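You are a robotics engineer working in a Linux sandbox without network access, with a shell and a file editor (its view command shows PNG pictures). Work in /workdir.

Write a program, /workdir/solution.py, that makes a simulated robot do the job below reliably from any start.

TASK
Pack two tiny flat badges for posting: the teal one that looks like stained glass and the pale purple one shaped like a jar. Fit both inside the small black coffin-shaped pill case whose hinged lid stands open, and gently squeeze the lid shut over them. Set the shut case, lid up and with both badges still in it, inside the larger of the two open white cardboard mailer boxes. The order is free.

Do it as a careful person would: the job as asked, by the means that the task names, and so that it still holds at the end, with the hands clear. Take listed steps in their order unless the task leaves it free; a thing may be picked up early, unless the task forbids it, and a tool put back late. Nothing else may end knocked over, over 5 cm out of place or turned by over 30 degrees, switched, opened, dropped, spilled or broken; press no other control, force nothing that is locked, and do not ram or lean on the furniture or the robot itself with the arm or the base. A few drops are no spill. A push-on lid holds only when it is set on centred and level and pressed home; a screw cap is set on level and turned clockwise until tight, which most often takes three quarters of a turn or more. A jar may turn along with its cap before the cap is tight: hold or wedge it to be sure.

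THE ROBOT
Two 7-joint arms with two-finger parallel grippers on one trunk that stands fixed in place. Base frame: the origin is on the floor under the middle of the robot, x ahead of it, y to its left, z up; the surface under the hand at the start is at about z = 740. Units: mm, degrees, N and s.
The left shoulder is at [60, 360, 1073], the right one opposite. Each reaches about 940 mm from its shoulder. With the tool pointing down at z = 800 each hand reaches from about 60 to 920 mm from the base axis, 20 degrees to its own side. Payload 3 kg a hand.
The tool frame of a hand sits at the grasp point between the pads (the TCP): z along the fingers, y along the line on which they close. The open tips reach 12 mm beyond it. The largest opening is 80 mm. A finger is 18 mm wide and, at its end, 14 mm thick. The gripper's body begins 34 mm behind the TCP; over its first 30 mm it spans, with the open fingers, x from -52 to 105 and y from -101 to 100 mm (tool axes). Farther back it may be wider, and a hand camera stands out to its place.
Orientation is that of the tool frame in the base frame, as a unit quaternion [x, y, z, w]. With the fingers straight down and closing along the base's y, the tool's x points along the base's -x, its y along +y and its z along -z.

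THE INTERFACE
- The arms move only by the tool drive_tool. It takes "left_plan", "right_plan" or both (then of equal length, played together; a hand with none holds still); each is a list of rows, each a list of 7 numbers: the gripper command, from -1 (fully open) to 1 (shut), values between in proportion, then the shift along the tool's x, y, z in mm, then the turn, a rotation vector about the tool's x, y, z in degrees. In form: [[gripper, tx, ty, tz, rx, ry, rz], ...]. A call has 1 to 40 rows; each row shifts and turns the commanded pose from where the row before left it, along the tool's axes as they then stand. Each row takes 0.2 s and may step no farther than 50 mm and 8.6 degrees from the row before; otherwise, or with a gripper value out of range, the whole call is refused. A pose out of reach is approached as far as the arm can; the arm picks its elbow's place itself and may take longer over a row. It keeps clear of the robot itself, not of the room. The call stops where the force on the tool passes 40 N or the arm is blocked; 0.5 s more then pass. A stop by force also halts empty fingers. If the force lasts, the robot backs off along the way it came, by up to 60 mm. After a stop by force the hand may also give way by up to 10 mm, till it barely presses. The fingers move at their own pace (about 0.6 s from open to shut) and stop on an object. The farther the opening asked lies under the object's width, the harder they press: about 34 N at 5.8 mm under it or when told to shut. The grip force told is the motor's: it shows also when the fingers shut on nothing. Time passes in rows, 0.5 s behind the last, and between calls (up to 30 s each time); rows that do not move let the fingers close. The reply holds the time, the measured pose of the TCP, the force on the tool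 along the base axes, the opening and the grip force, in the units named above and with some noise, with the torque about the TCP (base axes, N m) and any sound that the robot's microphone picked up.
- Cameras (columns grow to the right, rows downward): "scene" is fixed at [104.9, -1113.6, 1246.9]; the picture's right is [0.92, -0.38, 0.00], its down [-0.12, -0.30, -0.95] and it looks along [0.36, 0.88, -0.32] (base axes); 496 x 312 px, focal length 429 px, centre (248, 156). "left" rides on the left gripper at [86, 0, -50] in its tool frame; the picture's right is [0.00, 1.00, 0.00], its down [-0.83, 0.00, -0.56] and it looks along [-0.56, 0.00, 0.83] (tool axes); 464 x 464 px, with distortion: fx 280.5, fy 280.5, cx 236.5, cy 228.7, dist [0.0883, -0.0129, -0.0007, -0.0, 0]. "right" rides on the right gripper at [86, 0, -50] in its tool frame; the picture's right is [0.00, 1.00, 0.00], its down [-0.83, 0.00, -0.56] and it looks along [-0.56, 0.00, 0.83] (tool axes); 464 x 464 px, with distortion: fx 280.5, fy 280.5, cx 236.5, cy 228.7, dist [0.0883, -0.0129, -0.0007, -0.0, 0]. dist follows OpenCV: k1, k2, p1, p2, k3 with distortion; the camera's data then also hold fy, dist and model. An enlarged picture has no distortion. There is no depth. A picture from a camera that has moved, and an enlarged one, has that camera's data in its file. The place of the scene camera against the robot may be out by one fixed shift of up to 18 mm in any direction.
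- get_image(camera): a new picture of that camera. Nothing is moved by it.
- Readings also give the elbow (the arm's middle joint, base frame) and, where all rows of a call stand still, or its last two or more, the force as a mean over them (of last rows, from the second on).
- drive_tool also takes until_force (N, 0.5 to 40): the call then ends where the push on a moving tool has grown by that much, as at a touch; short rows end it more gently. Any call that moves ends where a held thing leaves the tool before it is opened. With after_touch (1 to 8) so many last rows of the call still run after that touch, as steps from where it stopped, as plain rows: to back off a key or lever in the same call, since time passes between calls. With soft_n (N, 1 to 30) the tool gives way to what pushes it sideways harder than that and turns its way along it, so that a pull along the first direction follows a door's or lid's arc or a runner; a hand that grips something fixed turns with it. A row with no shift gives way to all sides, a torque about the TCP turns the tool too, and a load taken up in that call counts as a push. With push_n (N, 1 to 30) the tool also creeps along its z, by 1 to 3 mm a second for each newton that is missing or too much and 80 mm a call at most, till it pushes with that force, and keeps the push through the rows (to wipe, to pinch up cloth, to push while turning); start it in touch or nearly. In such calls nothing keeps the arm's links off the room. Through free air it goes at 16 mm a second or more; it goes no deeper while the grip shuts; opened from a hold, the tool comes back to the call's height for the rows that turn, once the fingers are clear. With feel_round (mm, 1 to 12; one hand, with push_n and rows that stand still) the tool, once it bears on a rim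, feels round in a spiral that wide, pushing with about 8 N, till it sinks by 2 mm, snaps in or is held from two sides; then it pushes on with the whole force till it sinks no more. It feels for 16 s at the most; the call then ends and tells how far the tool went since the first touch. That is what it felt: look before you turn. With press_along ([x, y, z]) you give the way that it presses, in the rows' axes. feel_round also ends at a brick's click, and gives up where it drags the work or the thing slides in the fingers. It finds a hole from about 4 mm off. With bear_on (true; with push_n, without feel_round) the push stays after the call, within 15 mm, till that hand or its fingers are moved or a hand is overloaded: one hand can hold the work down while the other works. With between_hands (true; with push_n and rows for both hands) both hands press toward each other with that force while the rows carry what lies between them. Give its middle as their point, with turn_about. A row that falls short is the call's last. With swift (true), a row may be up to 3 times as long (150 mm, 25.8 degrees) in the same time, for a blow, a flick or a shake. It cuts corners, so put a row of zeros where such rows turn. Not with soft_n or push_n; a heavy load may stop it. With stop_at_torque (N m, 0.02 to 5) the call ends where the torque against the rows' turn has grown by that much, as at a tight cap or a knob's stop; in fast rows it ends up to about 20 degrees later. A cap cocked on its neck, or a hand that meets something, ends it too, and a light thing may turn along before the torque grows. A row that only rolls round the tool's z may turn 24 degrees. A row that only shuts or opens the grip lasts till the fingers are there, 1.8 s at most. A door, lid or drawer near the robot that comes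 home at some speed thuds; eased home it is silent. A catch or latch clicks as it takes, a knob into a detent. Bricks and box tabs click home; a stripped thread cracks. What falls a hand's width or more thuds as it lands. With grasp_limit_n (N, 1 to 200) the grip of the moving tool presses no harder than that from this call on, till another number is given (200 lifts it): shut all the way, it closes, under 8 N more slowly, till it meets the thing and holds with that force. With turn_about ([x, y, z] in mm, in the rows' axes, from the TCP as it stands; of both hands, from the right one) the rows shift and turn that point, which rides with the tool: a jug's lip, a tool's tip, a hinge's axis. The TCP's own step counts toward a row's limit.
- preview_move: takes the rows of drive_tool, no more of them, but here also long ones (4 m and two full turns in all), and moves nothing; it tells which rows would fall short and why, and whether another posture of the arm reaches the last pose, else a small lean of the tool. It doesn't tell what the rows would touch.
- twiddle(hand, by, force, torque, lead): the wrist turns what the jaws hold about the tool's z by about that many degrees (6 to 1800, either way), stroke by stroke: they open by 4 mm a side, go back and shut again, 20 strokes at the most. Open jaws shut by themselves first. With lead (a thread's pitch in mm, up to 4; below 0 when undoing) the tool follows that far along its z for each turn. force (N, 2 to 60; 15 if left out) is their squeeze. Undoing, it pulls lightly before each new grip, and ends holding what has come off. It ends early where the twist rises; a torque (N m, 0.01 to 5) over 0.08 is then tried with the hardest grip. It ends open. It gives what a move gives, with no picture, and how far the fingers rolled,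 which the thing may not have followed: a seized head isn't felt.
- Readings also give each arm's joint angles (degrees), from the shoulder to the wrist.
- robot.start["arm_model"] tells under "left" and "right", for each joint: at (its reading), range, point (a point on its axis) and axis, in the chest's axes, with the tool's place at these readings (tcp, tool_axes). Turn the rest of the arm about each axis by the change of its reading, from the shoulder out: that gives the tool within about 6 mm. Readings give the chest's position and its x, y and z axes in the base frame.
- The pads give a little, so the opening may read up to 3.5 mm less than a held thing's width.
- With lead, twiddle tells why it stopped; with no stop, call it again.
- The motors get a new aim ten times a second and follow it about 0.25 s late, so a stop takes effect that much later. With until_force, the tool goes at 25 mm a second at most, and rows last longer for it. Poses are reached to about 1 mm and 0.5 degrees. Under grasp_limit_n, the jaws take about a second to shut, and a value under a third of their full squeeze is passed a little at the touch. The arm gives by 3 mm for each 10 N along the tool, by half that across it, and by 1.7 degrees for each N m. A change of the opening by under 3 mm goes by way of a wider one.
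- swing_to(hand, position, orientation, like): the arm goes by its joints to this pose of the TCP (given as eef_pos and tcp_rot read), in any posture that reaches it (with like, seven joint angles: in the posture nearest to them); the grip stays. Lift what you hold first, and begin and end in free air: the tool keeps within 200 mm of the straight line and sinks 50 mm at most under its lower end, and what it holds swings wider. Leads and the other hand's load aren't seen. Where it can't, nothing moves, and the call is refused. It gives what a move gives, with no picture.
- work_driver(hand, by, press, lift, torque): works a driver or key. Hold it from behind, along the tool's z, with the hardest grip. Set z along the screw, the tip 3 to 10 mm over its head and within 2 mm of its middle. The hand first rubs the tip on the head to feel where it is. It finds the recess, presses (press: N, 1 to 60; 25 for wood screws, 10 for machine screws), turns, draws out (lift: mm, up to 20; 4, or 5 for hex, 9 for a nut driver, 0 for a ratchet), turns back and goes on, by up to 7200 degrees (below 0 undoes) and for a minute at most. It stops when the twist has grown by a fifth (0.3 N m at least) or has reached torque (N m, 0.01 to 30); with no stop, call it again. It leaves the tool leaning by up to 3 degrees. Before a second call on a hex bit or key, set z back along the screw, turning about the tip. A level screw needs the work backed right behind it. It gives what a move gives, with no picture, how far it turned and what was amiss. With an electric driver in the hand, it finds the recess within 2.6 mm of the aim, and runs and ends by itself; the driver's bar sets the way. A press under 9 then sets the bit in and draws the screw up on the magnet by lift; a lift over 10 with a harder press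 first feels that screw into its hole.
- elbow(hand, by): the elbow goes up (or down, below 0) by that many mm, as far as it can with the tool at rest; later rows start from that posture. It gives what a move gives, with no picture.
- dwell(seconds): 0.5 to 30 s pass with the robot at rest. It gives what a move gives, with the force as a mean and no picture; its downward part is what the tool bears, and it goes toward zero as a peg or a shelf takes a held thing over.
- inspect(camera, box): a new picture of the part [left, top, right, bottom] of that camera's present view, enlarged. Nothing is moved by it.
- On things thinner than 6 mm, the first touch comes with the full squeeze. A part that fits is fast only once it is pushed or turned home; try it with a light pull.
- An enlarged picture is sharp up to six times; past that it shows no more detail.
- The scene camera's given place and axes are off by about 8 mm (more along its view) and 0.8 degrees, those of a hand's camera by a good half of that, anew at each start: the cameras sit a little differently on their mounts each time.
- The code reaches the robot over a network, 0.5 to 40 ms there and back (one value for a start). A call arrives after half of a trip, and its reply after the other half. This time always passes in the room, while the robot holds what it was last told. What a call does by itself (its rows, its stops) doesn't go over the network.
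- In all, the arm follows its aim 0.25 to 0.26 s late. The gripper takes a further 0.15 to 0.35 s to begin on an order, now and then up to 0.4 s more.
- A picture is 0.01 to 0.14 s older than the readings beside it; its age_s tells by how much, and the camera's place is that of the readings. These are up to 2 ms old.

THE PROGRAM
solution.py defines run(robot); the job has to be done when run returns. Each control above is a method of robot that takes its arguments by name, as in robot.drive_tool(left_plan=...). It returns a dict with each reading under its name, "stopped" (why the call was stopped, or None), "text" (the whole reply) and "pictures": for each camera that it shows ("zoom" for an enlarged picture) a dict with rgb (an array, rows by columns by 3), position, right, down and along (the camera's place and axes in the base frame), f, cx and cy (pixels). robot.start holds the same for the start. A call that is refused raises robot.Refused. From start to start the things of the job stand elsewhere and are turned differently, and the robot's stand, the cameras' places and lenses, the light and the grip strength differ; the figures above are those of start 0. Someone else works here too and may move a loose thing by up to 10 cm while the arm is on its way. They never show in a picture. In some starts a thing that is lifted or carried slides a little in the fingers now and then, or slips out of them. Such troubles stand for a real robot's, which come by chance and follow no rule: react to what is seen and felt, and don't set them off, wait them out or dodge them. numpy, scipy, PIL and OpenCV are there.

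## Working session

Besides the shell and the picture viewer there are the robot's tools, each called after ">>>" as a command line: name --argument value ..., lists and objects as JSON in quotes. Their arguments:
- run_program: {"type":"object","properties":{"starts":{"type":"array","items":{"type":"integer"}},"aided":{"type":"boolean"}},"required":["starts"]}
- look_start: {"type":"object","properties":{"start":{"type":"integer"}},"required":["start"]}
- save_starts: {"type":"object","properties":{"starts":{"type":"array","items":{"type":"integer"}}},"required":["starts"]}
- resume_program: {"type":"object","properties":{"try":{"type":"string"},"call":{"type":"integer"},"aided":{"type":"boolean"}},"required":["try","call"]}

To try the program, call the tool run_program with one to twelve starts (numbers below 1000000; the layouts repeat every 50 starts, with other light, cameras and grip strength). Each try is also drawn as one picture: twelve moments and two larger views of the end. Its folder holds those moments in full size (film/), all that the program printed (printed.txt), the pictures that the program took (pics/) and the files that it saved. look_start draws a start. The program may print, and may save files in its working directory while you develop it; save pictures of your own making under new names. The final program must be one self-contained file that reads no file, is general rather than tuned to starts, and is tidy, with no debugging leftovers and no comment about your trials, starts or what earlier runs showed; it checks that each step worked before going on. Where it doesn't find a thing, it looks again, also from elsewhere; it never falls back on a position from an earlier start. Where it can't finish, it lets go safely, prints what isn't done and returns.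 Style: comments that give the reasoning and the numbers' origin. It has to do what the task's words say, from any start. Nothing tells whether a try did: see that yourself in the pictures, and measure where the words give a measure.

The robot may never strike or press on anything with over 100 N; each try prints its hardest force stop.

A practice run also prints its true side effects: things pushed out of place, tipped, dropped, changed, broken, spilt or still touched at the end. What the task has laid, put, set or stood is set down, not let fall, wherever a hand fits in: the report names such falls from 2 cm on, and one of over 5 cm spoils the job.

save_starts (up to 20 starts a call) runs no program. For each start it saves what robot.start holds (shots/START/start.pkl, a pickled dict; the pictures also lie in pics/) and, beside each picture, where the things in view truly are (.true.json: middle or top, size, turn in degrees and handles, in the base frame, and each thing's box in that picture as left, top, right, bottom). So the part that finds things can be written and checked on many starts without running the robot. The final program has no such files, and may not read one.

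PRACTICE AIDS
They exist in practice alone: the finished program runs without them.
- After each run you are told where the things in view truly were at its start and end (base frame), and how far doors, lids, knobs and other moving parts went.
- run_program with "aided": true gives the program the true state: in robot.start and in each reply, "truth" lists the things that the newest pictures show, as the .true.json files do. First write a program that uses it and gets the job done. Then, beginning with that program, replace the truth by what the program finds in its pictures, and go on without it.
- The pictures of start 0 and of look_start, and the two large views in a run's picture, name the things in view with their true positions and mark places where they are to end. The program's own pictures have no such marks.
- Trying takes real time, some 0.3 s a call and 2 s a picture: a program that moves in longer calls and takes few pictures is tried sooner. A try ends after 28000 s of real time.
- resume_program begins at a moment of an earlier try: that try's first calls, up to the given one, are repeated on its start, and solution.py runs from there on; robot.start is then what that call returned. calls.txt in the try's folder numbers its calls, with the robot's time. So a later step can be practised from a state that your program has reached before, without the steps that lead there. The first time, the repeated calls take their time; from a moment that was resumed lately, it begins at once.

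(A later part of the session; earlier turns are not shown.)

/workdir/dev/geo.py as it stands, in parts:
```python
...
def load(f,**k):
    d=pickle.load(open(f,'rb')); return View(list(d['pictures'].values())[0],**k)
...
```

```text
go left [ 635.8   38.  1025.8] -> [ 634.4   39.9 1025. ] ang 0.31 None [-0.3, 0.3, 0.0] 79.9 [23.5, 24.6, 4.0, 90.7, 7.6, 70.3, 54.3] 24.4 [] 1.6
go left [ 420  480 1080] -> [ 421.5  480.2 1080.2] ang 0.16 None [-0.3, 0.0, 1.2] 79.9 [3.1, -32.0, -19.6, 146.8, -11.3, 64.0, -8.8] 28.2 [] 2.6
go right [ 437.5 -408.3 1000.5] -> [ 437.6 -406.   999.9] ang 0.26 None [0.0, 0.2, -0.2] 80.0 [2.5, -5.3, -1.5, 134.4, -15.9, 81.9, -22.2] 29.9 [] 2.3
go right [ 476.8 -300.  1008.3] -> [ 478.6 -299.2 1009.6] ang 0.29 None [0.1, 0.2, -0.4] 80.0 [5.2, -2.1, 1.8, 127.9, 2.9, 79.3, 5.9] 32.3 [] 1.2
go right [ 450.  -135.  1011.4] -> [ 449.3 -133.9 1011.9] ang 0.41 None [-0.2, -1.3, 0.6] 80.0 [17.1, 0.1, 13.8, 124.8, -1.8, 76.7, -3.5] 34.9 [] 1.5
go right [ 445.1   13.7 1019.4] -> [ 445.3   12.4 1018.2] ang 0.58 None [-0.3, -0.4, -0.9] 80.0 [24.9, 10.4, 20.8, 111.5, -5.2, 74.2, -1.9] 37.4 [] 1.2
go right [ 576.8 -100.  1008.3] -> [ 575.9  -97.5 1008.9] ang 0.36 None [0.3, 0.9, 0.1] 80.0 [15.3, 22.9, 9.7, 94.6, 6.6, 85.6, 22.8] 40.4 [] 1.6
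go right [ 577.4 -270.2 1019.4] -> [ 576.9 -271.1 1020.3] ang 0.21 None [0.7, -0.4, 0.8] 80.0 [6.3, 5.3, 0.2, 118.0, 10.8, 68.4, 36.4] 43.1 [] 1.4
go right [ 602.7 -358.9 1013.6] -> [ 603.  -358.3 1012.6] ang 0.27 None [0.2, -0.5, -0.4] 80.0 [1.8, 14.3, -0.6, 105.9, -3.0, 79.8, -7.7] 45.9 [] 1.5
go right [ 697.3 -259.1 1011.4] -> [ 696.5 -257.8 1012.2] ang 0.39 None [-0.1, 0.2, 0.6] 80.0 [8.0, 34.9, 3.3, 74.4, -5.4, 92.3, -8.3] 48.3 [] 1.3
go right [ 710.1 -140.  1019.4] -> [ 711.6 -140.6 1019.5] ang 0.63 None [0.4, -0.6, -0.9] 80.0 [14.7, 39.1, 4.0, 66.7, 2.0, 89.0, 18.2] 50.5 [] 1.1
go right [ 741.8 -220.2  960.8] -> [ 742.8 -219.   960.7] ang 0.45 None [0.7, 0.5, 0.0] 80.0 [7.6, 37.9, 7.4, 78.4, -10.3, 72.4, -30.8] 53.5 [] 1.8
go right [ 740.8 -202.8  960.8] -> [ 740.9 -203.4  960.9] ang 0.36 None [0.1, 0.6, -0.3] 80.0 [13.0, 36.5, -2.6, 80.8, 10.0, 69.2, 48.9] 57.6 [] 2.9
go right [ 776.  -234.4  956.7] -> [ 775.5 -234.6  956.9] ang 0.27 None [-0.5, -0.5, -0.8] 80.0 [-7.4, 40.5, 23.6, 79.4, -17.1, 63.4, -119.2] 63.8 [] 4.2

start 39: the program ran to its end; ended at 64 s after 68 calls; force stops 0; side effects: none; picture: runs/008_start39/film.png
truly, at the start (base frame, mm): stained glass badge middle [542.0, -456.0, 741.0], turned 88.0 degrees; hinged pill case middle [657.0, 68.0, 748.0], turned 106.0 degrees; skull jar badge middle [562.0, 28.0, 741.0], turned -153.0 degrees; pill case lid middle [667.0, 39.0, 772.0], turned to 115.0 degrees (shut 0.0, open 115.0); large white mailer box top [800.0, -211.0, 762.0], turned -132.0 degrees; right dust flap of the large white mailer box middle [737.0, -277.0, 844.0], turned to 125.0 degrees (shut 0.0, open 200.0); tuck of the large white mailer box middle [678.0, -100.0, 806.0], turned to 86.0 degrees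 (shut 0.0, open 90.0); plush bat middle [777.0, 186.0, 793.0]; lid of the large white mailer box middle [722.0, -140.0, 817.0], turned to 192.4 degrees (shut 0.0, open 205.0); jointed skeleton toy middle [701.0, 325.0, 774.0], turned -90.0 degrees; sealed tube of pins middle [686.0, 217.0, 756.0], turned -65.0 degrees; skeleton leg middle [642.0, 286.0, 753.0], turned to 9.3 degrees (shut -45.0, open 45.0); skeleton arm middle [700.0, 275.0, 753.0], turned to 0.8 degrees (shut -45.0, open 45.0); skeleton leg middle [638.0, 311.0, 754.0], turned to -15.0 degrees (shut -45.0, open 45.0); string doll middle [708.0, 185.0, 752.0], turned -90.0 degrees; wrapped planner middle [717.0, 277.0, 746.0], turned -90.0 degrees
truly, at the end (base frame, mm): stained glass badge middle [542.0, -456.0, 741.0], turned 88.0 degrees; hinged pill case middle [657.0, 68.0, 748.0], turned 106.0 degrees; skull jar badge middle [562.0, 28.0, 741.0], turned -153.0 degrees; pill case lid middle [667.0, 39.0, 772.0], turned to 115.0 degrees (shut 0.0, open 115.0); large white mailer box top [800.0, -211.0, 762.0], turned -132.0 degrees; left dust flap of the large white mailer box middle [854.0, -149.0, 848.0], turned to 96.0 degrees (shut 0.0, open 200.0); right dust flap of the large white mailer box middle [737.0, -277.0, 844.0], turned to 125.0 degrees (shut 0.0, open 200.0); large white mailer box middle [800.0, -211.0, 794.0], turned -132.0 degrees; lid of the large white mailer box middle [722.0, -140.0, 817.0], turned to 192.4 degrees (shut 0.0, open 205.0); tuck of the brown mailer box middle [895.0, -384.0, 884.0], turned to 78.0 degrees (shut 0.0, open 90.0); gridded measuring board middle [764.0, -185.0, 752.0], turned -85.0 degrees; lid of the brown mailer box middle [895.0, -394.0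, 834.0], turned to 104.0 degrees (shut 0.0, open 205.0); tuck of the large white mailer box middle [678.0, -100.0, 806.0], turned to 86.0 degrees (shut 0.0, open 90.0); tuck of the small white mailer box middle [996.0, -147.0, 836.0], turned to 80.0 degrees (shut 0.0, open 90.0); lid of the small white mailer box middle [996.0, -147.0, 799.0], turned to 93.0 degrees (shut 0.0, open 205.0); right dust flap of the brown mailer box middle [828.0, -446.0, 810.0], turned to 96.0 degrees (shut 0.0, open 200.0)
truly, parts that move: pill case lid turns from 0 (shut) to 115 (open) degrees: 115 at the start, 115 to 115 on the way, 115 at the end; right dust flap of the large white mailer box turns from 0 (shut) to 200 (open) degrees: 125 at the start, 125 to 125 on the way, 125 at the end; tuck of the large white mailer box turns from 0 (shut) to 90 (open) degrees: 86 at the start, 86 to 86 on the way, 86 at the end; lid of the large white mailer box turns from 0 (shut) to 205 (open) degrees: 192.4 at the start, 192.4 to 192.4 on the way, 192.4 at the end; skeleton leg turns from -45 (shut) to 45 (open) degrees: 9.3 at the start, 9.3 to 9.3 on the way, 9.3 at the end; skeleton arm turns from -45 (shut) to 45 (open) degrees: 0.8 at the start, 0.8 to 0.8 on the way, 0.8 at the end; skeleton leg turns from -45 (shut) to 45 (open) degrees: -15 at the start, -15 to -15 on the way, -15 at the end; skeleton arm turns from -45 (shut) to 45 (open) degrees: 0.8 at the start, 0.8 to 0.8 on the way, 0.8 at the end
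.3 1019.4] -> [ 565.2  176.6 1018.2] ang 0.24 None [-0.1, 0.6, -0.6] 80.0 [9.8, 9.1, 13.0, 113.1, -9.4, 71.9, -23.3] 17.3 [] 2.0
go left [ 669.9  178.2 1013.6] -> [ 668.6  178.9 1015.9] ang 0.1 None [-0.4, 0.0, -0.3] 80.0 [10.7, 31.6, 8.4, 79.5, -5.0, 89.3, -0.5] 19.6 [] 1.4
go left [ 671.    90.  1011.4] -> [ 672.3   89.7 1007.9] ang 0.19 None [-1.0, -0.4, -0.8] 80.0 [15.8, 40.3, 8.5, 66.8, 3.1, 93.5, 22.9] 21.9 [] 1.3
go left [ 635.8   38.  1025.8] -> [ 637.3   39.7 1028. ] ang 0.53 None [0.0, -0.4, 0.9] 80.0 [21.9, 25.0, 5.8, 89.7, 6.8, 70.9, 54.9] 24.4 [] 1.7
go left [ 420  480 1080] -> [ 419.1  475.1 1081.9] ang 0.41 None [0.4, -0.2, 0.1] 80.0 [0.3, -32.2, -16.3, 147.3, -10.0, 64.1, -9.0] 28.3 [] 2.8
go right [ 437.5 -408.3 1000.5] -> [ 439.1 -406.4 1002.3] ang 0.19 None [0.5, 0.4, 0.2] 80.0 [4.3, -5.3, -3.2, 134.1, -16.3, 82.2, -22.2] 30.3 [] 2.4
go right [ 476.8 -300.  1008.3] -> [ 477.5 -301.6 1007.5] ang 0.24 None [-0.4, 0.2, 0.5] 80.0 [6.7, -2.2, -0.1, 128.4, 3.0, 78.8, 5.4] 32.6 [] 1.3
go right [ 450.  -135.  1011.4] -> [ 453.  -135.  1008.9] ang 0.22 None [0.1, 0.1, -0.9] 80.0 [18.6, 0.8, 12.0, 124.4, -2.0, 76.7, -3.4] 35.2 [] 1.4
go right [ 445.1   13.7 1019.4] -> [ 441.5   18.1 1022.1] ang 0.35 None [0.2, 0.6, 0.0] 80.0 [26.6, 10.2, 19.6, 111.1, -4.5, 74.6, -2.0] 37.8 [] 1.5
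go right [ 576.8 -100.  1008.3] -> [ 576.1 -103.6 1010.4] ang 0.52 None [0.1, 0.3, 0.5] 80.0 [16.1, 22.3, 8.0, 95.1, 7.3, 85.8, 22.5] 40.7 [] 1.9
go right [ 577.4 -270.2 1019.4] -> [ 577.2 -269.3 1020.3] ang 0.51 None [-1.1, 0.8, 0.6] 80.0 [7.8, 5.5, -1.2, 117.6, 11.0, 68.8, 36.3] 43.3 [] 1.3
go right [ 602.7 -358.9 1013.6] -> [ 602.1 -358.5 1011.9] ang 0.15 None [-0.1, 0.5, 0.4] 80.0 [3.1, 13.9, -2.0, 106.6, -2.7, 79.2, -7.9] 46.1 [] 1.8
go right [ 697.3 -259.1 1011.4] -> [ 700.3 -261.1 1011.9] ang 0.35 None [0.2, -0.7, -0.4] 80.0 [8.8, 35.9, 1.8, 72.8, -5.0, 93.1, -8.8] 48.5 [] 1.3
go right [ 710.1 -140.  1019.4] -> [ 708.8 -140.7 1020.4] ang 0.26 None [0.8, -0.5, -0.5] 80.0 [15.3, 37.8, 3.0, 68.8, 2.9, 87.7, 17.3] 51.0 [] 1.3
go right [ 791.8 -220.2  960.8] -> [ 791.8 -217.5  961.4] ang 0.46 None [-0.2, 0.2, 0.7] 80.0 [9.4, 50.5, 5.6, 56.6, -10.1, 81.4, -32.9] 54.0 [] 1.9
go right [ 790.8 -202.8  960.8] -> [ 791.1 -204.1  959.9] ang 0.29 None [0.7, -0.1, -0.3] 80.0 [11.6, 48.9, -2.6, 59.7, 9.8, 78.0, 49.4] 57.9 [] 2.7
go right [ 826.  -234.4  956.7] -> [ 808.6 -219.6  957.7] ang 87.84 None [-0.4, -0.6, 0.2] 80.0 [46.2, 81.7, -91.8, 62.2, 90.1, 97.5, 118.7] 63.1 [] 3.9
```

```bash
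cd /workdir && ls -la . dev runs && cat dev/lib0.py && cat dev/geo.py && cat dev/mont.py && nproc && free -g
```

```text
.:
total 36
drwxr-xr-x  7 agent agent 4096 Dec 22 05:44 .
drwxr-xr-x 22 root  root  4096 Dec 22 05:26 ..
drwxr-xr-x  2 agent agent 4096 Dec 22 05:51 dev
drwxr-xr-x  2 agent agent 4096 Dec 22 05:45 pics
drwxr-xr-x 19 agent agent 4096 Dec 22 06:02 runs
drwxr-xr-x 42 agent agent 4096 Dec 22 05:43 shots
-rw-r--r--  1 agent agent 3948 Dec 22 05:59 solution.py
drwxr-xr-x  3 agent agent 4096 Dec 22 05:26 start0
-rw-r--r--  1 agent agent  875 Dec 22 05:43 tab.py

dev:
total 20
drwxr-xr-x 2 agent agent 4096 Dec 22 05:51 .
drwxr-xr-x 7 agent agent 4096 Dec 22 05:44 ..
-rw-r--r-- 1 agent agent 3439 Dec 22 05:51 geo.py
-rw-r--r-- 1 agent agent 2711 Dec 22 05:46 lib0.py
-rw-r--r-- 1 agent agent  713 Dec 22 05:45 mont.py

runs:
total 76
drwxr-xr-x 19 agent agent 4096 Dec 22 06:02 .
drwxr-xr-x  7 agent agent 4096 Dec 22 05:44 ..
drwxr-xr-x  3 agent agent 4096 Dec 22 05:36 002_start1
drwxr-xr-x  4 agent agent 4096 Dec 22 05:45 004_start0
drwxr-xr-x  4 agent agent 4096 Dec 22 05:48 005_start1
drwxr-xr-x  4 agent agent 4096 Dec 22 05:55 006_start0
drwxr-xr-x  4 agent agent 4096 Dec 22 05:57 007_start1
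drwxr-xr-x  4 agent agent 4096 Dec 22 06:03 008_start0
drwxr-xr-x  4 agent agent 4096 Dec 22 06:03 008_start12
drwxr-xr-x  4 agent agent 4096 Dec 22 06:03 008_start13
drwxr-xr-x  4 agent agent 4096 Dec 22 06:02 008_start16
drwxr-xr-x  4 agent agent 4096 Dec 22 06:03 008_start17
drwxr-xr-x  4 agent agent 4096 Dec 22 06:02 008_start2
drwxr-xr-x  4 agent agent 4096 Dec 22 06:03 008_start21
drwxr-xr-x  4 agent agent 4096 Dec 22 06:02 008_start29
drwxr-xr-x  4 agent agent 4096 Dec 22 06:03 008_start34
drwxr-xr-x  4 agent agent 4096 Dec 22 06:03 008_start39
drwxr-xr-x  4 agent agent 4096 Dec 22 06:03 008_start4
drwxr-xr-x  4 agent agent 4096 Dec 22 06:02 008_start9
import numpy as np, pickle, time
from scipy.spatial.transform import Rotation as Rot
def pose(r,h): return np.array(r[h+'_eef_pos'],float), Rot.from_quat(r[h+'_tcp_rot']).as_matrix()
def down(yaw=0,pitch=0):
    # yaw 0: tool x = -base x ; pitch>0 turns the camera toward straight down
    R=Rot.from_euler('z',yaw,degrees=True).as_matrix()@np.diag([-1.,1,-1])
    return R@Rot.from_euler('y',pitch,degrees=True).as_matrix()
def rows(p,R,p1,R1,g,step=45,ang=8):
    w=Rot.from_matrix(R.T@R1).as_rotvec()
    n=int(max(1,np.ceil(np.linalg.norm(p1-p)/step),np.ceil(np.degrees(np.linalg.norm(w))/ang)))
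    out=[]
    for i in range(n):
        Ri=R@Rot.from_rotvec(w*i/n).as_matrix()
        out.append([g]+list(map(float,Ri.T@(p1-p)/n))+list(map(float,np.degrees(w)/n)))
    return out
class B:
    def __init__(s,robot): s.r=robot; s.last=robot.start; s.n=0
    def go(s,h,p1,R1,g=-1,step=45,**k):
        p,R=pose(s.last,h)
        t=time.time()
        r=s.r.drive_tool(**{h+'_plan':rows(p,R,np.array(p1,float),R1,g,step)},**k)
        s.last=r
        p,R=pose(r,h)
        print('go',h,np.round(p1,1),'->',p,'ang',np.round(np.degrees(Rot.from_matrix(R.T@R1).magnitude()),2),r['stopped'],r[h+'_ft_force'],r[h+'_finger_gap'],r[h+'_joint angles'],r['time_s'],list(r.get('pictures',{})),round(time.time()-t,1))
        return r
    def pic(s,c,name,box=None):
        t=time.time()
        r=s.r.get_image(camera=c) if box is None else s.r.inspect(camera=c,box=box)
        pickle.dump(r,open(name+'.pkl','wb'))
        print('pic',name,list(r['pictures']),[p['rgb'].shape for p in r['pictures'].values()],round(time.time()-t,1),r.get('time_s'))
        return r
def T(r,name):
    t=r['truth']
    if isinstance(t,dict): t=t['things']
    for e in t:
        if e['name']==name: return e
def look_R(c,target,upv=(0,0,1)):
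    # tool rotation whose camera at c looks at target
    a=np.array(target,float)-c; a/=np.linalg.norm(a)
    u=np.array(upv,float)
    right=np.cross(a,u); right/=np.linalg.norm(right); dn=np.cross(a,right)
    Ct=np.array([[0,1,0],[-.8265,0,-.5629],[-.5629,0,.8265]]).T
    return np.array([right,dn,a]).T@Ct.T
def proj(p,X):
    X=np.atleast_2d(X)-p['position']
    x=X@p['right']/(X@p['along']); y=X@p['down']/(X@p['along'])
    if 'dist' in p:
        k1,k2,p1,p2,k3=p['dist']; r=x*x+y*y; f=1+k1*r+k2*r*r+k3*r**3
        x,y=x*f+2*p1*x*y+p2*(r+2*x*x),y*f+p1*(r+2*y*y)+2*p2*x*y
    return np.c_[p['f']*x+p['cx'],p.get('fy',p['f'])*y+p['cy']]
def zoom(b,c,name,X,rad):
    r=b.pic(c,name); p=r['pictures'][c]
    u,v=proj(p,X)[0]; h=rad*p['f']/((np.array(X)-p['position'])@p['along'])
    return b.pic(c,name+'z',[int(max(0,u-h)),int(max(0,v-h)),int(min(464,u+h)),int(min(464,v+h))])
import numpy as np, cv2, pickle
from scipy.spatial.transform import Rotation as Rot
from scipy.optimize import least_squares
class View:
    def __init__(s,p,fix=np.zeros(6),half=0.5):
        s.rgb=p['rgb']; s.C0=np.array(p['position'],float)
        R=np.array([p['right'],p['down'],p['along']],float).T
        u,_,vt=np.linalg.svd(R); s.R0=u@vt
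        s.K=np.array([[p['f'],0,p['cx']-half],[0,p.get('fy',p['f']),p['cy']-half],[0,0,1]])
        s.dist=np.array(p.get('dist',np.zeros(5)),float)
        s.mount(fix)
    def mount(s,fix):
        s.C=s.C0+s.R0@fix[:3]; s.R=s.R0@Rot.from_rotvec(np.radians(fix[3:6])).as_matrix()
    def norm(s,uv):
        return cv2.undistortPointsIter(np.array(uv,float).reshape(-1,1,2),s.K,s.dist,None,None,(3,30,1e-9)).reshape(-1,2) if hasattr(cv2,'undistortPointsIter') else cv2.undistortPoints(np.array(uv,float).reshape(-1,1,2),s.K,s.dist).reshape(-1,2)
    def rays(s,uv):
        n=s.norm(uv); d=np.c_[n,np.ones(len(n))]@s.R.T
        return d/np.linalg.norm(d,axis=1,keepdims=True)
    def proj(s,X):
        X=np.asarray(X,float); c=(X-s.C)@s.R
        x=c[...,0]/c[...,2]; y=c[...,1]/c[...,2]
        k1,k2,p1,p2,k3=s.dist; r=x*x+y*y; f=1+k1*r+k2*r*r+k3*r**3
        x,y=x*f+2*p1*x*y+p2*(r+2*x*x),y*f+p1*(r+2*y*y)+2*p2*x*y
        return np.stack([s.K[0,0]*x+s.K[0,2],s.K[1,1]*y+s.K[1,2]],-1)
    def onz(s,uv,z):
        d=s.rays(uv); return s.C+d*((z-s.C[2])/d[:,2:3])
def load(f,**k):
    d=pickle.load(open(f,'rb')); return View(list(d['pictures'].values())[0],**k)
def feats(v):
    g=cv2.cvtColor(v.rgb,cv2.COLOR_RGB2GRAY)
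    kp,de=cv2.SIFT_create(contrastThreshold=0.02,enable_precise_upscale=True).detectAndCompute(g,None)
    return np.array([k.pt for k in kp]),de
def matches(views):
    F=[feats(v) for v in views]; out=[]
    for i in range(len(views)):
        for j in range(i):
            m=cv2.BFMatcher().knnMatch(F[i][1],F[j][1],k=2)
            m=np.array([(a.queryIdx,a.trainIdx) for a,b in m if a.distance<0.75*b.distance]).reshape(-1,2)
            if len(m)>5: out.append((i,j,F[i][0][m[:,0]],F[j][0][m[:,1]]))
    return out
def meet(a,b,pa,pb):
    da,db=a.rays(pa),b.rays(pb); n=np.cross(da,db); B=b.C-a.C
    nn=(n*n).sum(1)
    ta=(np.cross(B,db)*n).sum(1)/nn; tb=(np.cross(B,da)*n).sum(1)/nn
    gap=(n@B)/np.sqrt(nn)
    return (a.C+da*ta[:,None]+b.C+db*tb[:,None])/2,gap,np.hypot(ta,tb),np.minimum(ta,tb)
def calib(views,verbose=True):
    M=matches(views); x=np.zeros(6)
    for gate,sc in ((20,3),(3,.5),(1.2,.3)):
        for v in views: v.mount(x)
        S=[]
        for i,j,pa,pb in M:
            X,g,t,tm=meet(views[i],views[j],pa,pb)
            ok=(np.abs(g/t*280)<gate)&(tm>110)&(X[:,2]>720)&(X[:,2]<900)
            if ok.sum()>3: S.append((i,j,pa[ok],pb[ok]))
        def res(x):
            for v in views: v.mount(x)
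            r=[]
            for i,j,pa,pb in S:
                X,g,t,_=meet(views[i],views[j],pa,pb); r.append(g/t*280)
            return np.concatenate(r+[x*np.array([.05]*3+[.4]*3)])
        o=least_squares(res,x,loss='cauchy',f_scale=sc); x=o.x
        if verbose: print(np.round(x,2),len(o.fun),'med',np.round(np.median(np.abs(o.fun)),3),'sd',np.round(np.sqrt(np.diag(np.linalg.inv(o.jac.T@o.jac)))*.25,2))
    res(x)
    Z=np.concatenate([meet(views[i],views[j],pa,pb)[0][:,2] for i,j,pa,pb in S])
    if verbose: print([(i,j,len(pa)) for i,j,pa,pb in S]); print(np.histogram(Z,np.arange(734,766,1))[0])
    return x
import sys,pickle
from PIL import Image, ImageDraw
out=sys.argv[1]; cols=int(sys.argv[2]); S=int(sys.argv[3]); fs=sys.argv[4:]
ims=[]
for f in fs:
    if f.endswith('.pkl'):
        d=pickle.load(open(f,'rb'))
        p=list(d['pictures'].values())[0] if 'pictures' in d else d
        im=Image.fromarray(p['rgb'])
    else: im=Image.open(f).convert('RGB')
    k=S/max(im.size); im=im.resize((int(im.size[0]*k),int(im.size[1]*k)),Image.LANCZOS)
    ImageDraw.Draw(im).text((3,3),'/'.join(f.split('/')[-3:])[-44:],fill=(255,255,0))
    ims.append(im)
H=max(i.size[1] for i in ims)
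W=Image.new('RGB',(S*cols,H*((len(ims)+cols-1)//cols)))
for i,im in enumerate(ims): W.paste(im,(S*(i%cols),H*(i//cols)))
W.save(out)
2
               total        used        free      shared  buff/cache   available
Mem:               3           0           3           0           0           3
Swap:              0           0           0
```

```bash
cd /workdir && tail -n 70 solution.py && cat tab.py && python3 -c "import cv2, scipy, numpy; print(cv2.__version__, scipy.__version__, numpy.__version__)"
```

```text
def pose(r,h): return np.array(r[h+'_eef_pos'],float), Rot.from_quat(r[h+'_tcp_rot']).as_matrix()
def down(yaw=0,pitch=0):
    # yaw 0: tool x = -base x ; pitch>0 turns the camera toward straight down
    R=Rot.from_euler('z',yaw,degrees=True).as_matrix()@np.diag([-1.,1,-1])
    return R@Rot.from_euler('y',pitch,degrees=True).as_matrix()
def rows(p,R,p1,R1,g,step=45,ang=8):
    w=Rot.from_matrix(R.T@R1).as_rotvec()
    n=int(max(1,np.ceil(np.linalg.norm(p1-p)/step),np.ceil(np.degrees(np.linalg.norm(w))/ang)))
    out=[]
    for i in range(n):
        Ri=R@Rot.from_rotvec(w*i/n).as_matrix()
        out.append([g]+list(map(float,Ri.T@(p1-p)/n))+list(map(float,np.degrees(w)/n)))
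    return out
class B:
    def __init__(s,robot): s.r=robot; s.last=robot.start; s.n=0
    def go(s,h,p1,R1,g=-1,step=45,**k):
        p,R=pose(s.last,h)
        t=time.time()
        r=s.r.drive_tool(**{h+'_plan':rows(p,R,np.array(p1,float),R1,g,step)},**k)
        s.last=r
        p,R=pose(r,h)
        print('go',h,np.round(p1,1),'->',p,'ang',np.round(np.degrees(Rot.from_matrix(R.T@R1).magnitude()),2),r['stopped'],r[h+'_ft_force'],r[h+'_finger_gap'],r[h+'_joint angles'],r['time_s'],list(r.get('pictures',{})),round(time.time()-t,1))
        return r
    def pic(s,c,name,box=None):
        t=time.time()
        r=s.r.get_image(camera=c) if box is None else s.r.inspect(camera=c,box=box)
        pickle.dump(r,open(name+'.pkl','wb'))
        print('pic',name,list(r['pictures']),[p['rgb'].shape for p in r['pictures'].values()],round(time.time()-t,1),r.get('time_s'))
        return r
def T(r,name):
    t=r['truth']
    if isinstance(t,dict): t=t['things']
    for e in t:
        if e['name']==name: return e
def look_R(c,target,upv=(0,0,1)):
    # tool rotation whose camera at c looks at target
    a=np.array(target,float)-c; a/=np.linalg.norm(a)
    u=np.array(upv,float)
    right=np.cross(a,u); right/=np.linalg.norm(right); dn=np.cross(a,right)
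    Ct=np.array([[0,1,0],[-.8265,0,-.5629],[-.5629,0,.8265]]).T
    return np.array([right,dn,a]).T@Ct.T
def proj(p,X):
    X=np.atleast_2d(X)-p['position']
    x=X@p['right']/(X@p['along']); y=X@p['down']/(X@p['along'])
    if 'dist' in p:
        k1,k2,p1,p2,k3=p['dist']; r=x*x+y*y; f=1+k1*r+k2*r*r+k3*r**3
        x,y=x*f+2*p1*x*y+p2*(r+2*x*x),y*f+p1*(r+2*y*y)+2*p2*x*y
    return np.c_[p['f']*x+p['cx'],p.get('fy',p['f'])*y+p['cy']]
def zoom(b,c,name,X,rad):
    r=b.pic(c,name); p=r['pictures'][c]
    u,v=proj(p,X)[0]; h=rad*p['f']/((np.array(X)-p['position'])@p['along'])
    return b.pic(c,name+'z',[int(max(0,u-h)),int(max(0,v-h)),int(min(464,u+h)),int(min(464,v+h))])
def run(robot):
    b=B(robot); out={'start':robot.start,'left':[],'right':[],'box':[]}
    def cam_at(h,c,yaw,pitch,key=None):
        R=down(yaw,pitch)
        b.go(h,np.array(c)-R@np.array([86,0,-50.]),R); b.last=robot.dwell(seconds=0.5)
        out[key or h].append(robot.get_image(camera=h))
    b.go('right',[420,-480,1080],down(0))
    for x,y,yaw,pitch in ((400,230,-30,34),(420,110,0,25),(400,-10,-35,22),(500,30,25,15),(520,130,0,25),(520,230,-50,15),(610,200,-20,20),(610,90,0,22),(570,0,30,10)):
        cam_at('left',[x,y,1090],yaw,pitch)
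    b.go('left',[420,480,1080],down(0))
    for x,y,yaw,pitch in ((400,-430,30,34),(420,-300,0,25),(400,-170,35,22),(400,-40,50,15),(520,-100,0,25),(520,-230,-35,15),(540,-370,10,20),(640,-280,20,22),(640,-140,0,15)):
        cam_at('right',[x,y,1090],yaw,pitch)
    t=[T(r,'large white mailer box') for r in out['right']]; t=[e for e in t if e][0]; c=t.get('top') or t['centre']
    for yaw,pitch in ((48,10),(48-90,10),(48+90,0)):
        R=down(yaw,pitch); a=R@np.array([-.5629,0,.8265])
        cam_at('right',np.array([c[0],c[1],829])-a*215,yaw,pitch,'box')
        out['box'].append(robot.inspect(camera='right',box=[86,79,386,379]))
    pickle.dump(out,open('survey.pkl','wb'))
import json,sys,pickle,glob,os
import numpy as np
ids=sorted(int(os.path.basename(p)) for p in glob.glob('shots/*'))
names={}
for s in ids:
    T={}
    for c in ('scene','left','right'):
        for t in json.load(open(f'shots/{s}/pics/000_{c}.true.json'))['things']:
            e=T.setdefault(t['name'],dict(t,cams=''))
            if 'box' in t: e['cams']+=c[0]
            names[t['name']]=names.get(t['name'],0)+1
    d=pickle.load(open(f'shots/{s}/start.pkl','rb'))
    def f(n):
        t=T.get(n)
        if not t: return '-'.ljust(30)
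        return f"{[int(v) for v in t.get('centre',t.get('top'))]} {t.get('yaw',t.get('now'))} {t['cams']}".ljust(30)
    print(s,f('stained glass badge'),f('skull jar badge'),f('hinged pill case'),f('large white mailer box'),f('pill case lid'),d['pictures']['scene']['position'],d['left_eef_pos'],d['right_eef_pos'])
print(names)
4.12.0 1.16.1 2.3.5
```

```bash
cd /workdir && mkdir -p tmp && cat > dev/sm.py <<'E'
import sys,pickle,numpy as np
from PIL import Image
s=sys.argv[1]; key=sys.argv[2]
d=pickle.load(open(f'runs/008_start{s}/survey.pkl','rb'))
ims=[list(r['pictures'].values())[0]['rgb'] for r in d[key]]
S=464; cols=3
W=Image.new('RGB',(S*cols,S*((len(ims)+2)//3)))
for i,im in enumerate(ims): W.paste(Image.fromarray(im).resize((S,S)),(S*(i%3),S*(i//3)))
W.save('tmp/m.png')
print(d['left'][0]['truth'] if len(sys.argv)>3 else '')
E
python3 dev/sm.py 2 left 1 | head -c 2500; cp tmp/m.png tmp/m1.png; python3 dev/sm.py 2 right; cp tmp/m.png tmp/m2.png;  python3 dev/sm.py 2 box
```

```text
[{'name': 'stained glass badge', 'centre': [413.0, -262.0, 741.0], 'size': [24.0, 19.0, 3.0], 'yaw': 93.0, 'tilt': 0, 'foot_top_z': [740.0, 743.0]}, {'name': 'hinged pill case', 'centre': [636.0, 86.0, 748.0], 'size': [43.0, 90.0, 16.0], 'yaw': 180.0, 'tilt': 0, 'foot_top_z': [740.0, 756.0]}, {'name': 'skull jar badge', 'centre': [439.0, -206.0, 741.0], 'size': [24.0, 19.0, 2.0], 'yaw': -8.0, 'tilt': 0, 'foot_top_z': [740.0, 742.0]}, {'name': 'pill case lid', 'centre': [667.0, 87.0, 772.0], 'handles': [[675.0, 87.0, 789.0]], 'moves': 'turns', 'axis': [-0.09, 1.0, 0.0], 'pivot': [657.0, 74.0, 756.0], 'now': 115.0, 'shut_open': [0.0, 115.0]}, {'name': 'large white mailer box', 'top': [750.0, -211.0, 762.0], 'size': [146.0, 94.0], 'yaw': -132.0}, {'name': 'spider pen', 'centre': [456.0,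 202.0, 747.0], 'size': [13.0, 16.0, 137.0], 'yaw': -95.0, 'tilt': 90, 'foot_top_z': [740.0, 753.0]}, {'name': 'feather page marker', 'centre': [451.0, 187.0, 743.0], 'size': [34.0, 169.0, 1.0], 'yaw': -90.0, 'tilt': 0, 'foot_top_z': [742.0, 743.0]}, {'name': 'sticky note pack', 'centre': [460.0, 246.0, 744.0], 'size': [69.0, 84.0, 8.0], 'yaw': -90.0, 'tilt': 0, 'foot_top_z': [740.0, 748.0]}, {'name': 'feather page marker', 'centre': [452.0, 184.0, 742.0], 'size': [27.0, 164.0, 1.0], 'yaw': -90.0, 'tilt': 0, 'foot_top_z': [741.0, 742.0]}, {'name': 'feather page marker', 'centre': [454.0, 179.0, 741.0], 'size': [23.0, 157.0, 1.0], 'yaw': -90.0, 'tilt': 0, 'foot_top_z': [740.0, 741.0]}, {'name': 'coffin box lid', 'centre': [459.0, 348.0, 782.0], 'size': [75.0, 128.0, 16.0], 'yaw': -90.0, 'tilt': 0, 'foot_top_z': [774.0, 790.0]}, {'name': 'bookmark', 'centre': [485.0, 173.0, 745.0], 'size': [60.0, 174.0, 8.0], 'yaw': -90.0, 'tilt': 0, 'foot_top_z': [741.0, 749.0]}, {'name': 'key ring', 'centre': [448.0, 140.0, 742.0], 'moves': 'turns', 'axis': [0.0, 0.0, 1.0], 'pivot': [412.0, 125.0, 742.0], 'now': -0.1, 'shut_open': [-80.0, 80.0]}, {'name': 'ghost earrings on card', 'centre': [435.0, 293.0, 747.0], 'size': [60.0, 91.0, 3.0], 'yaw': -90.0, 'tilt': 12, 'foot_top_z': [739.0, 755.0]}, {'name': 'pen button', 'centre': [529.0, 197.0, 746.0], 'moves': 'slides', 'axis': [-1.0, 0.09, 0.0], 'now': -0.0, 'shut_open': [0.0, 5.0]}, {'name': 'skull charm', 'centre': [521.0, 234.0, 743.0], 'size': [27.0, 23.0, 7.0], 'yaw': -90.0, 'tilt': 0, 'foot_top_z': [740.0, 747.0]}]
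```

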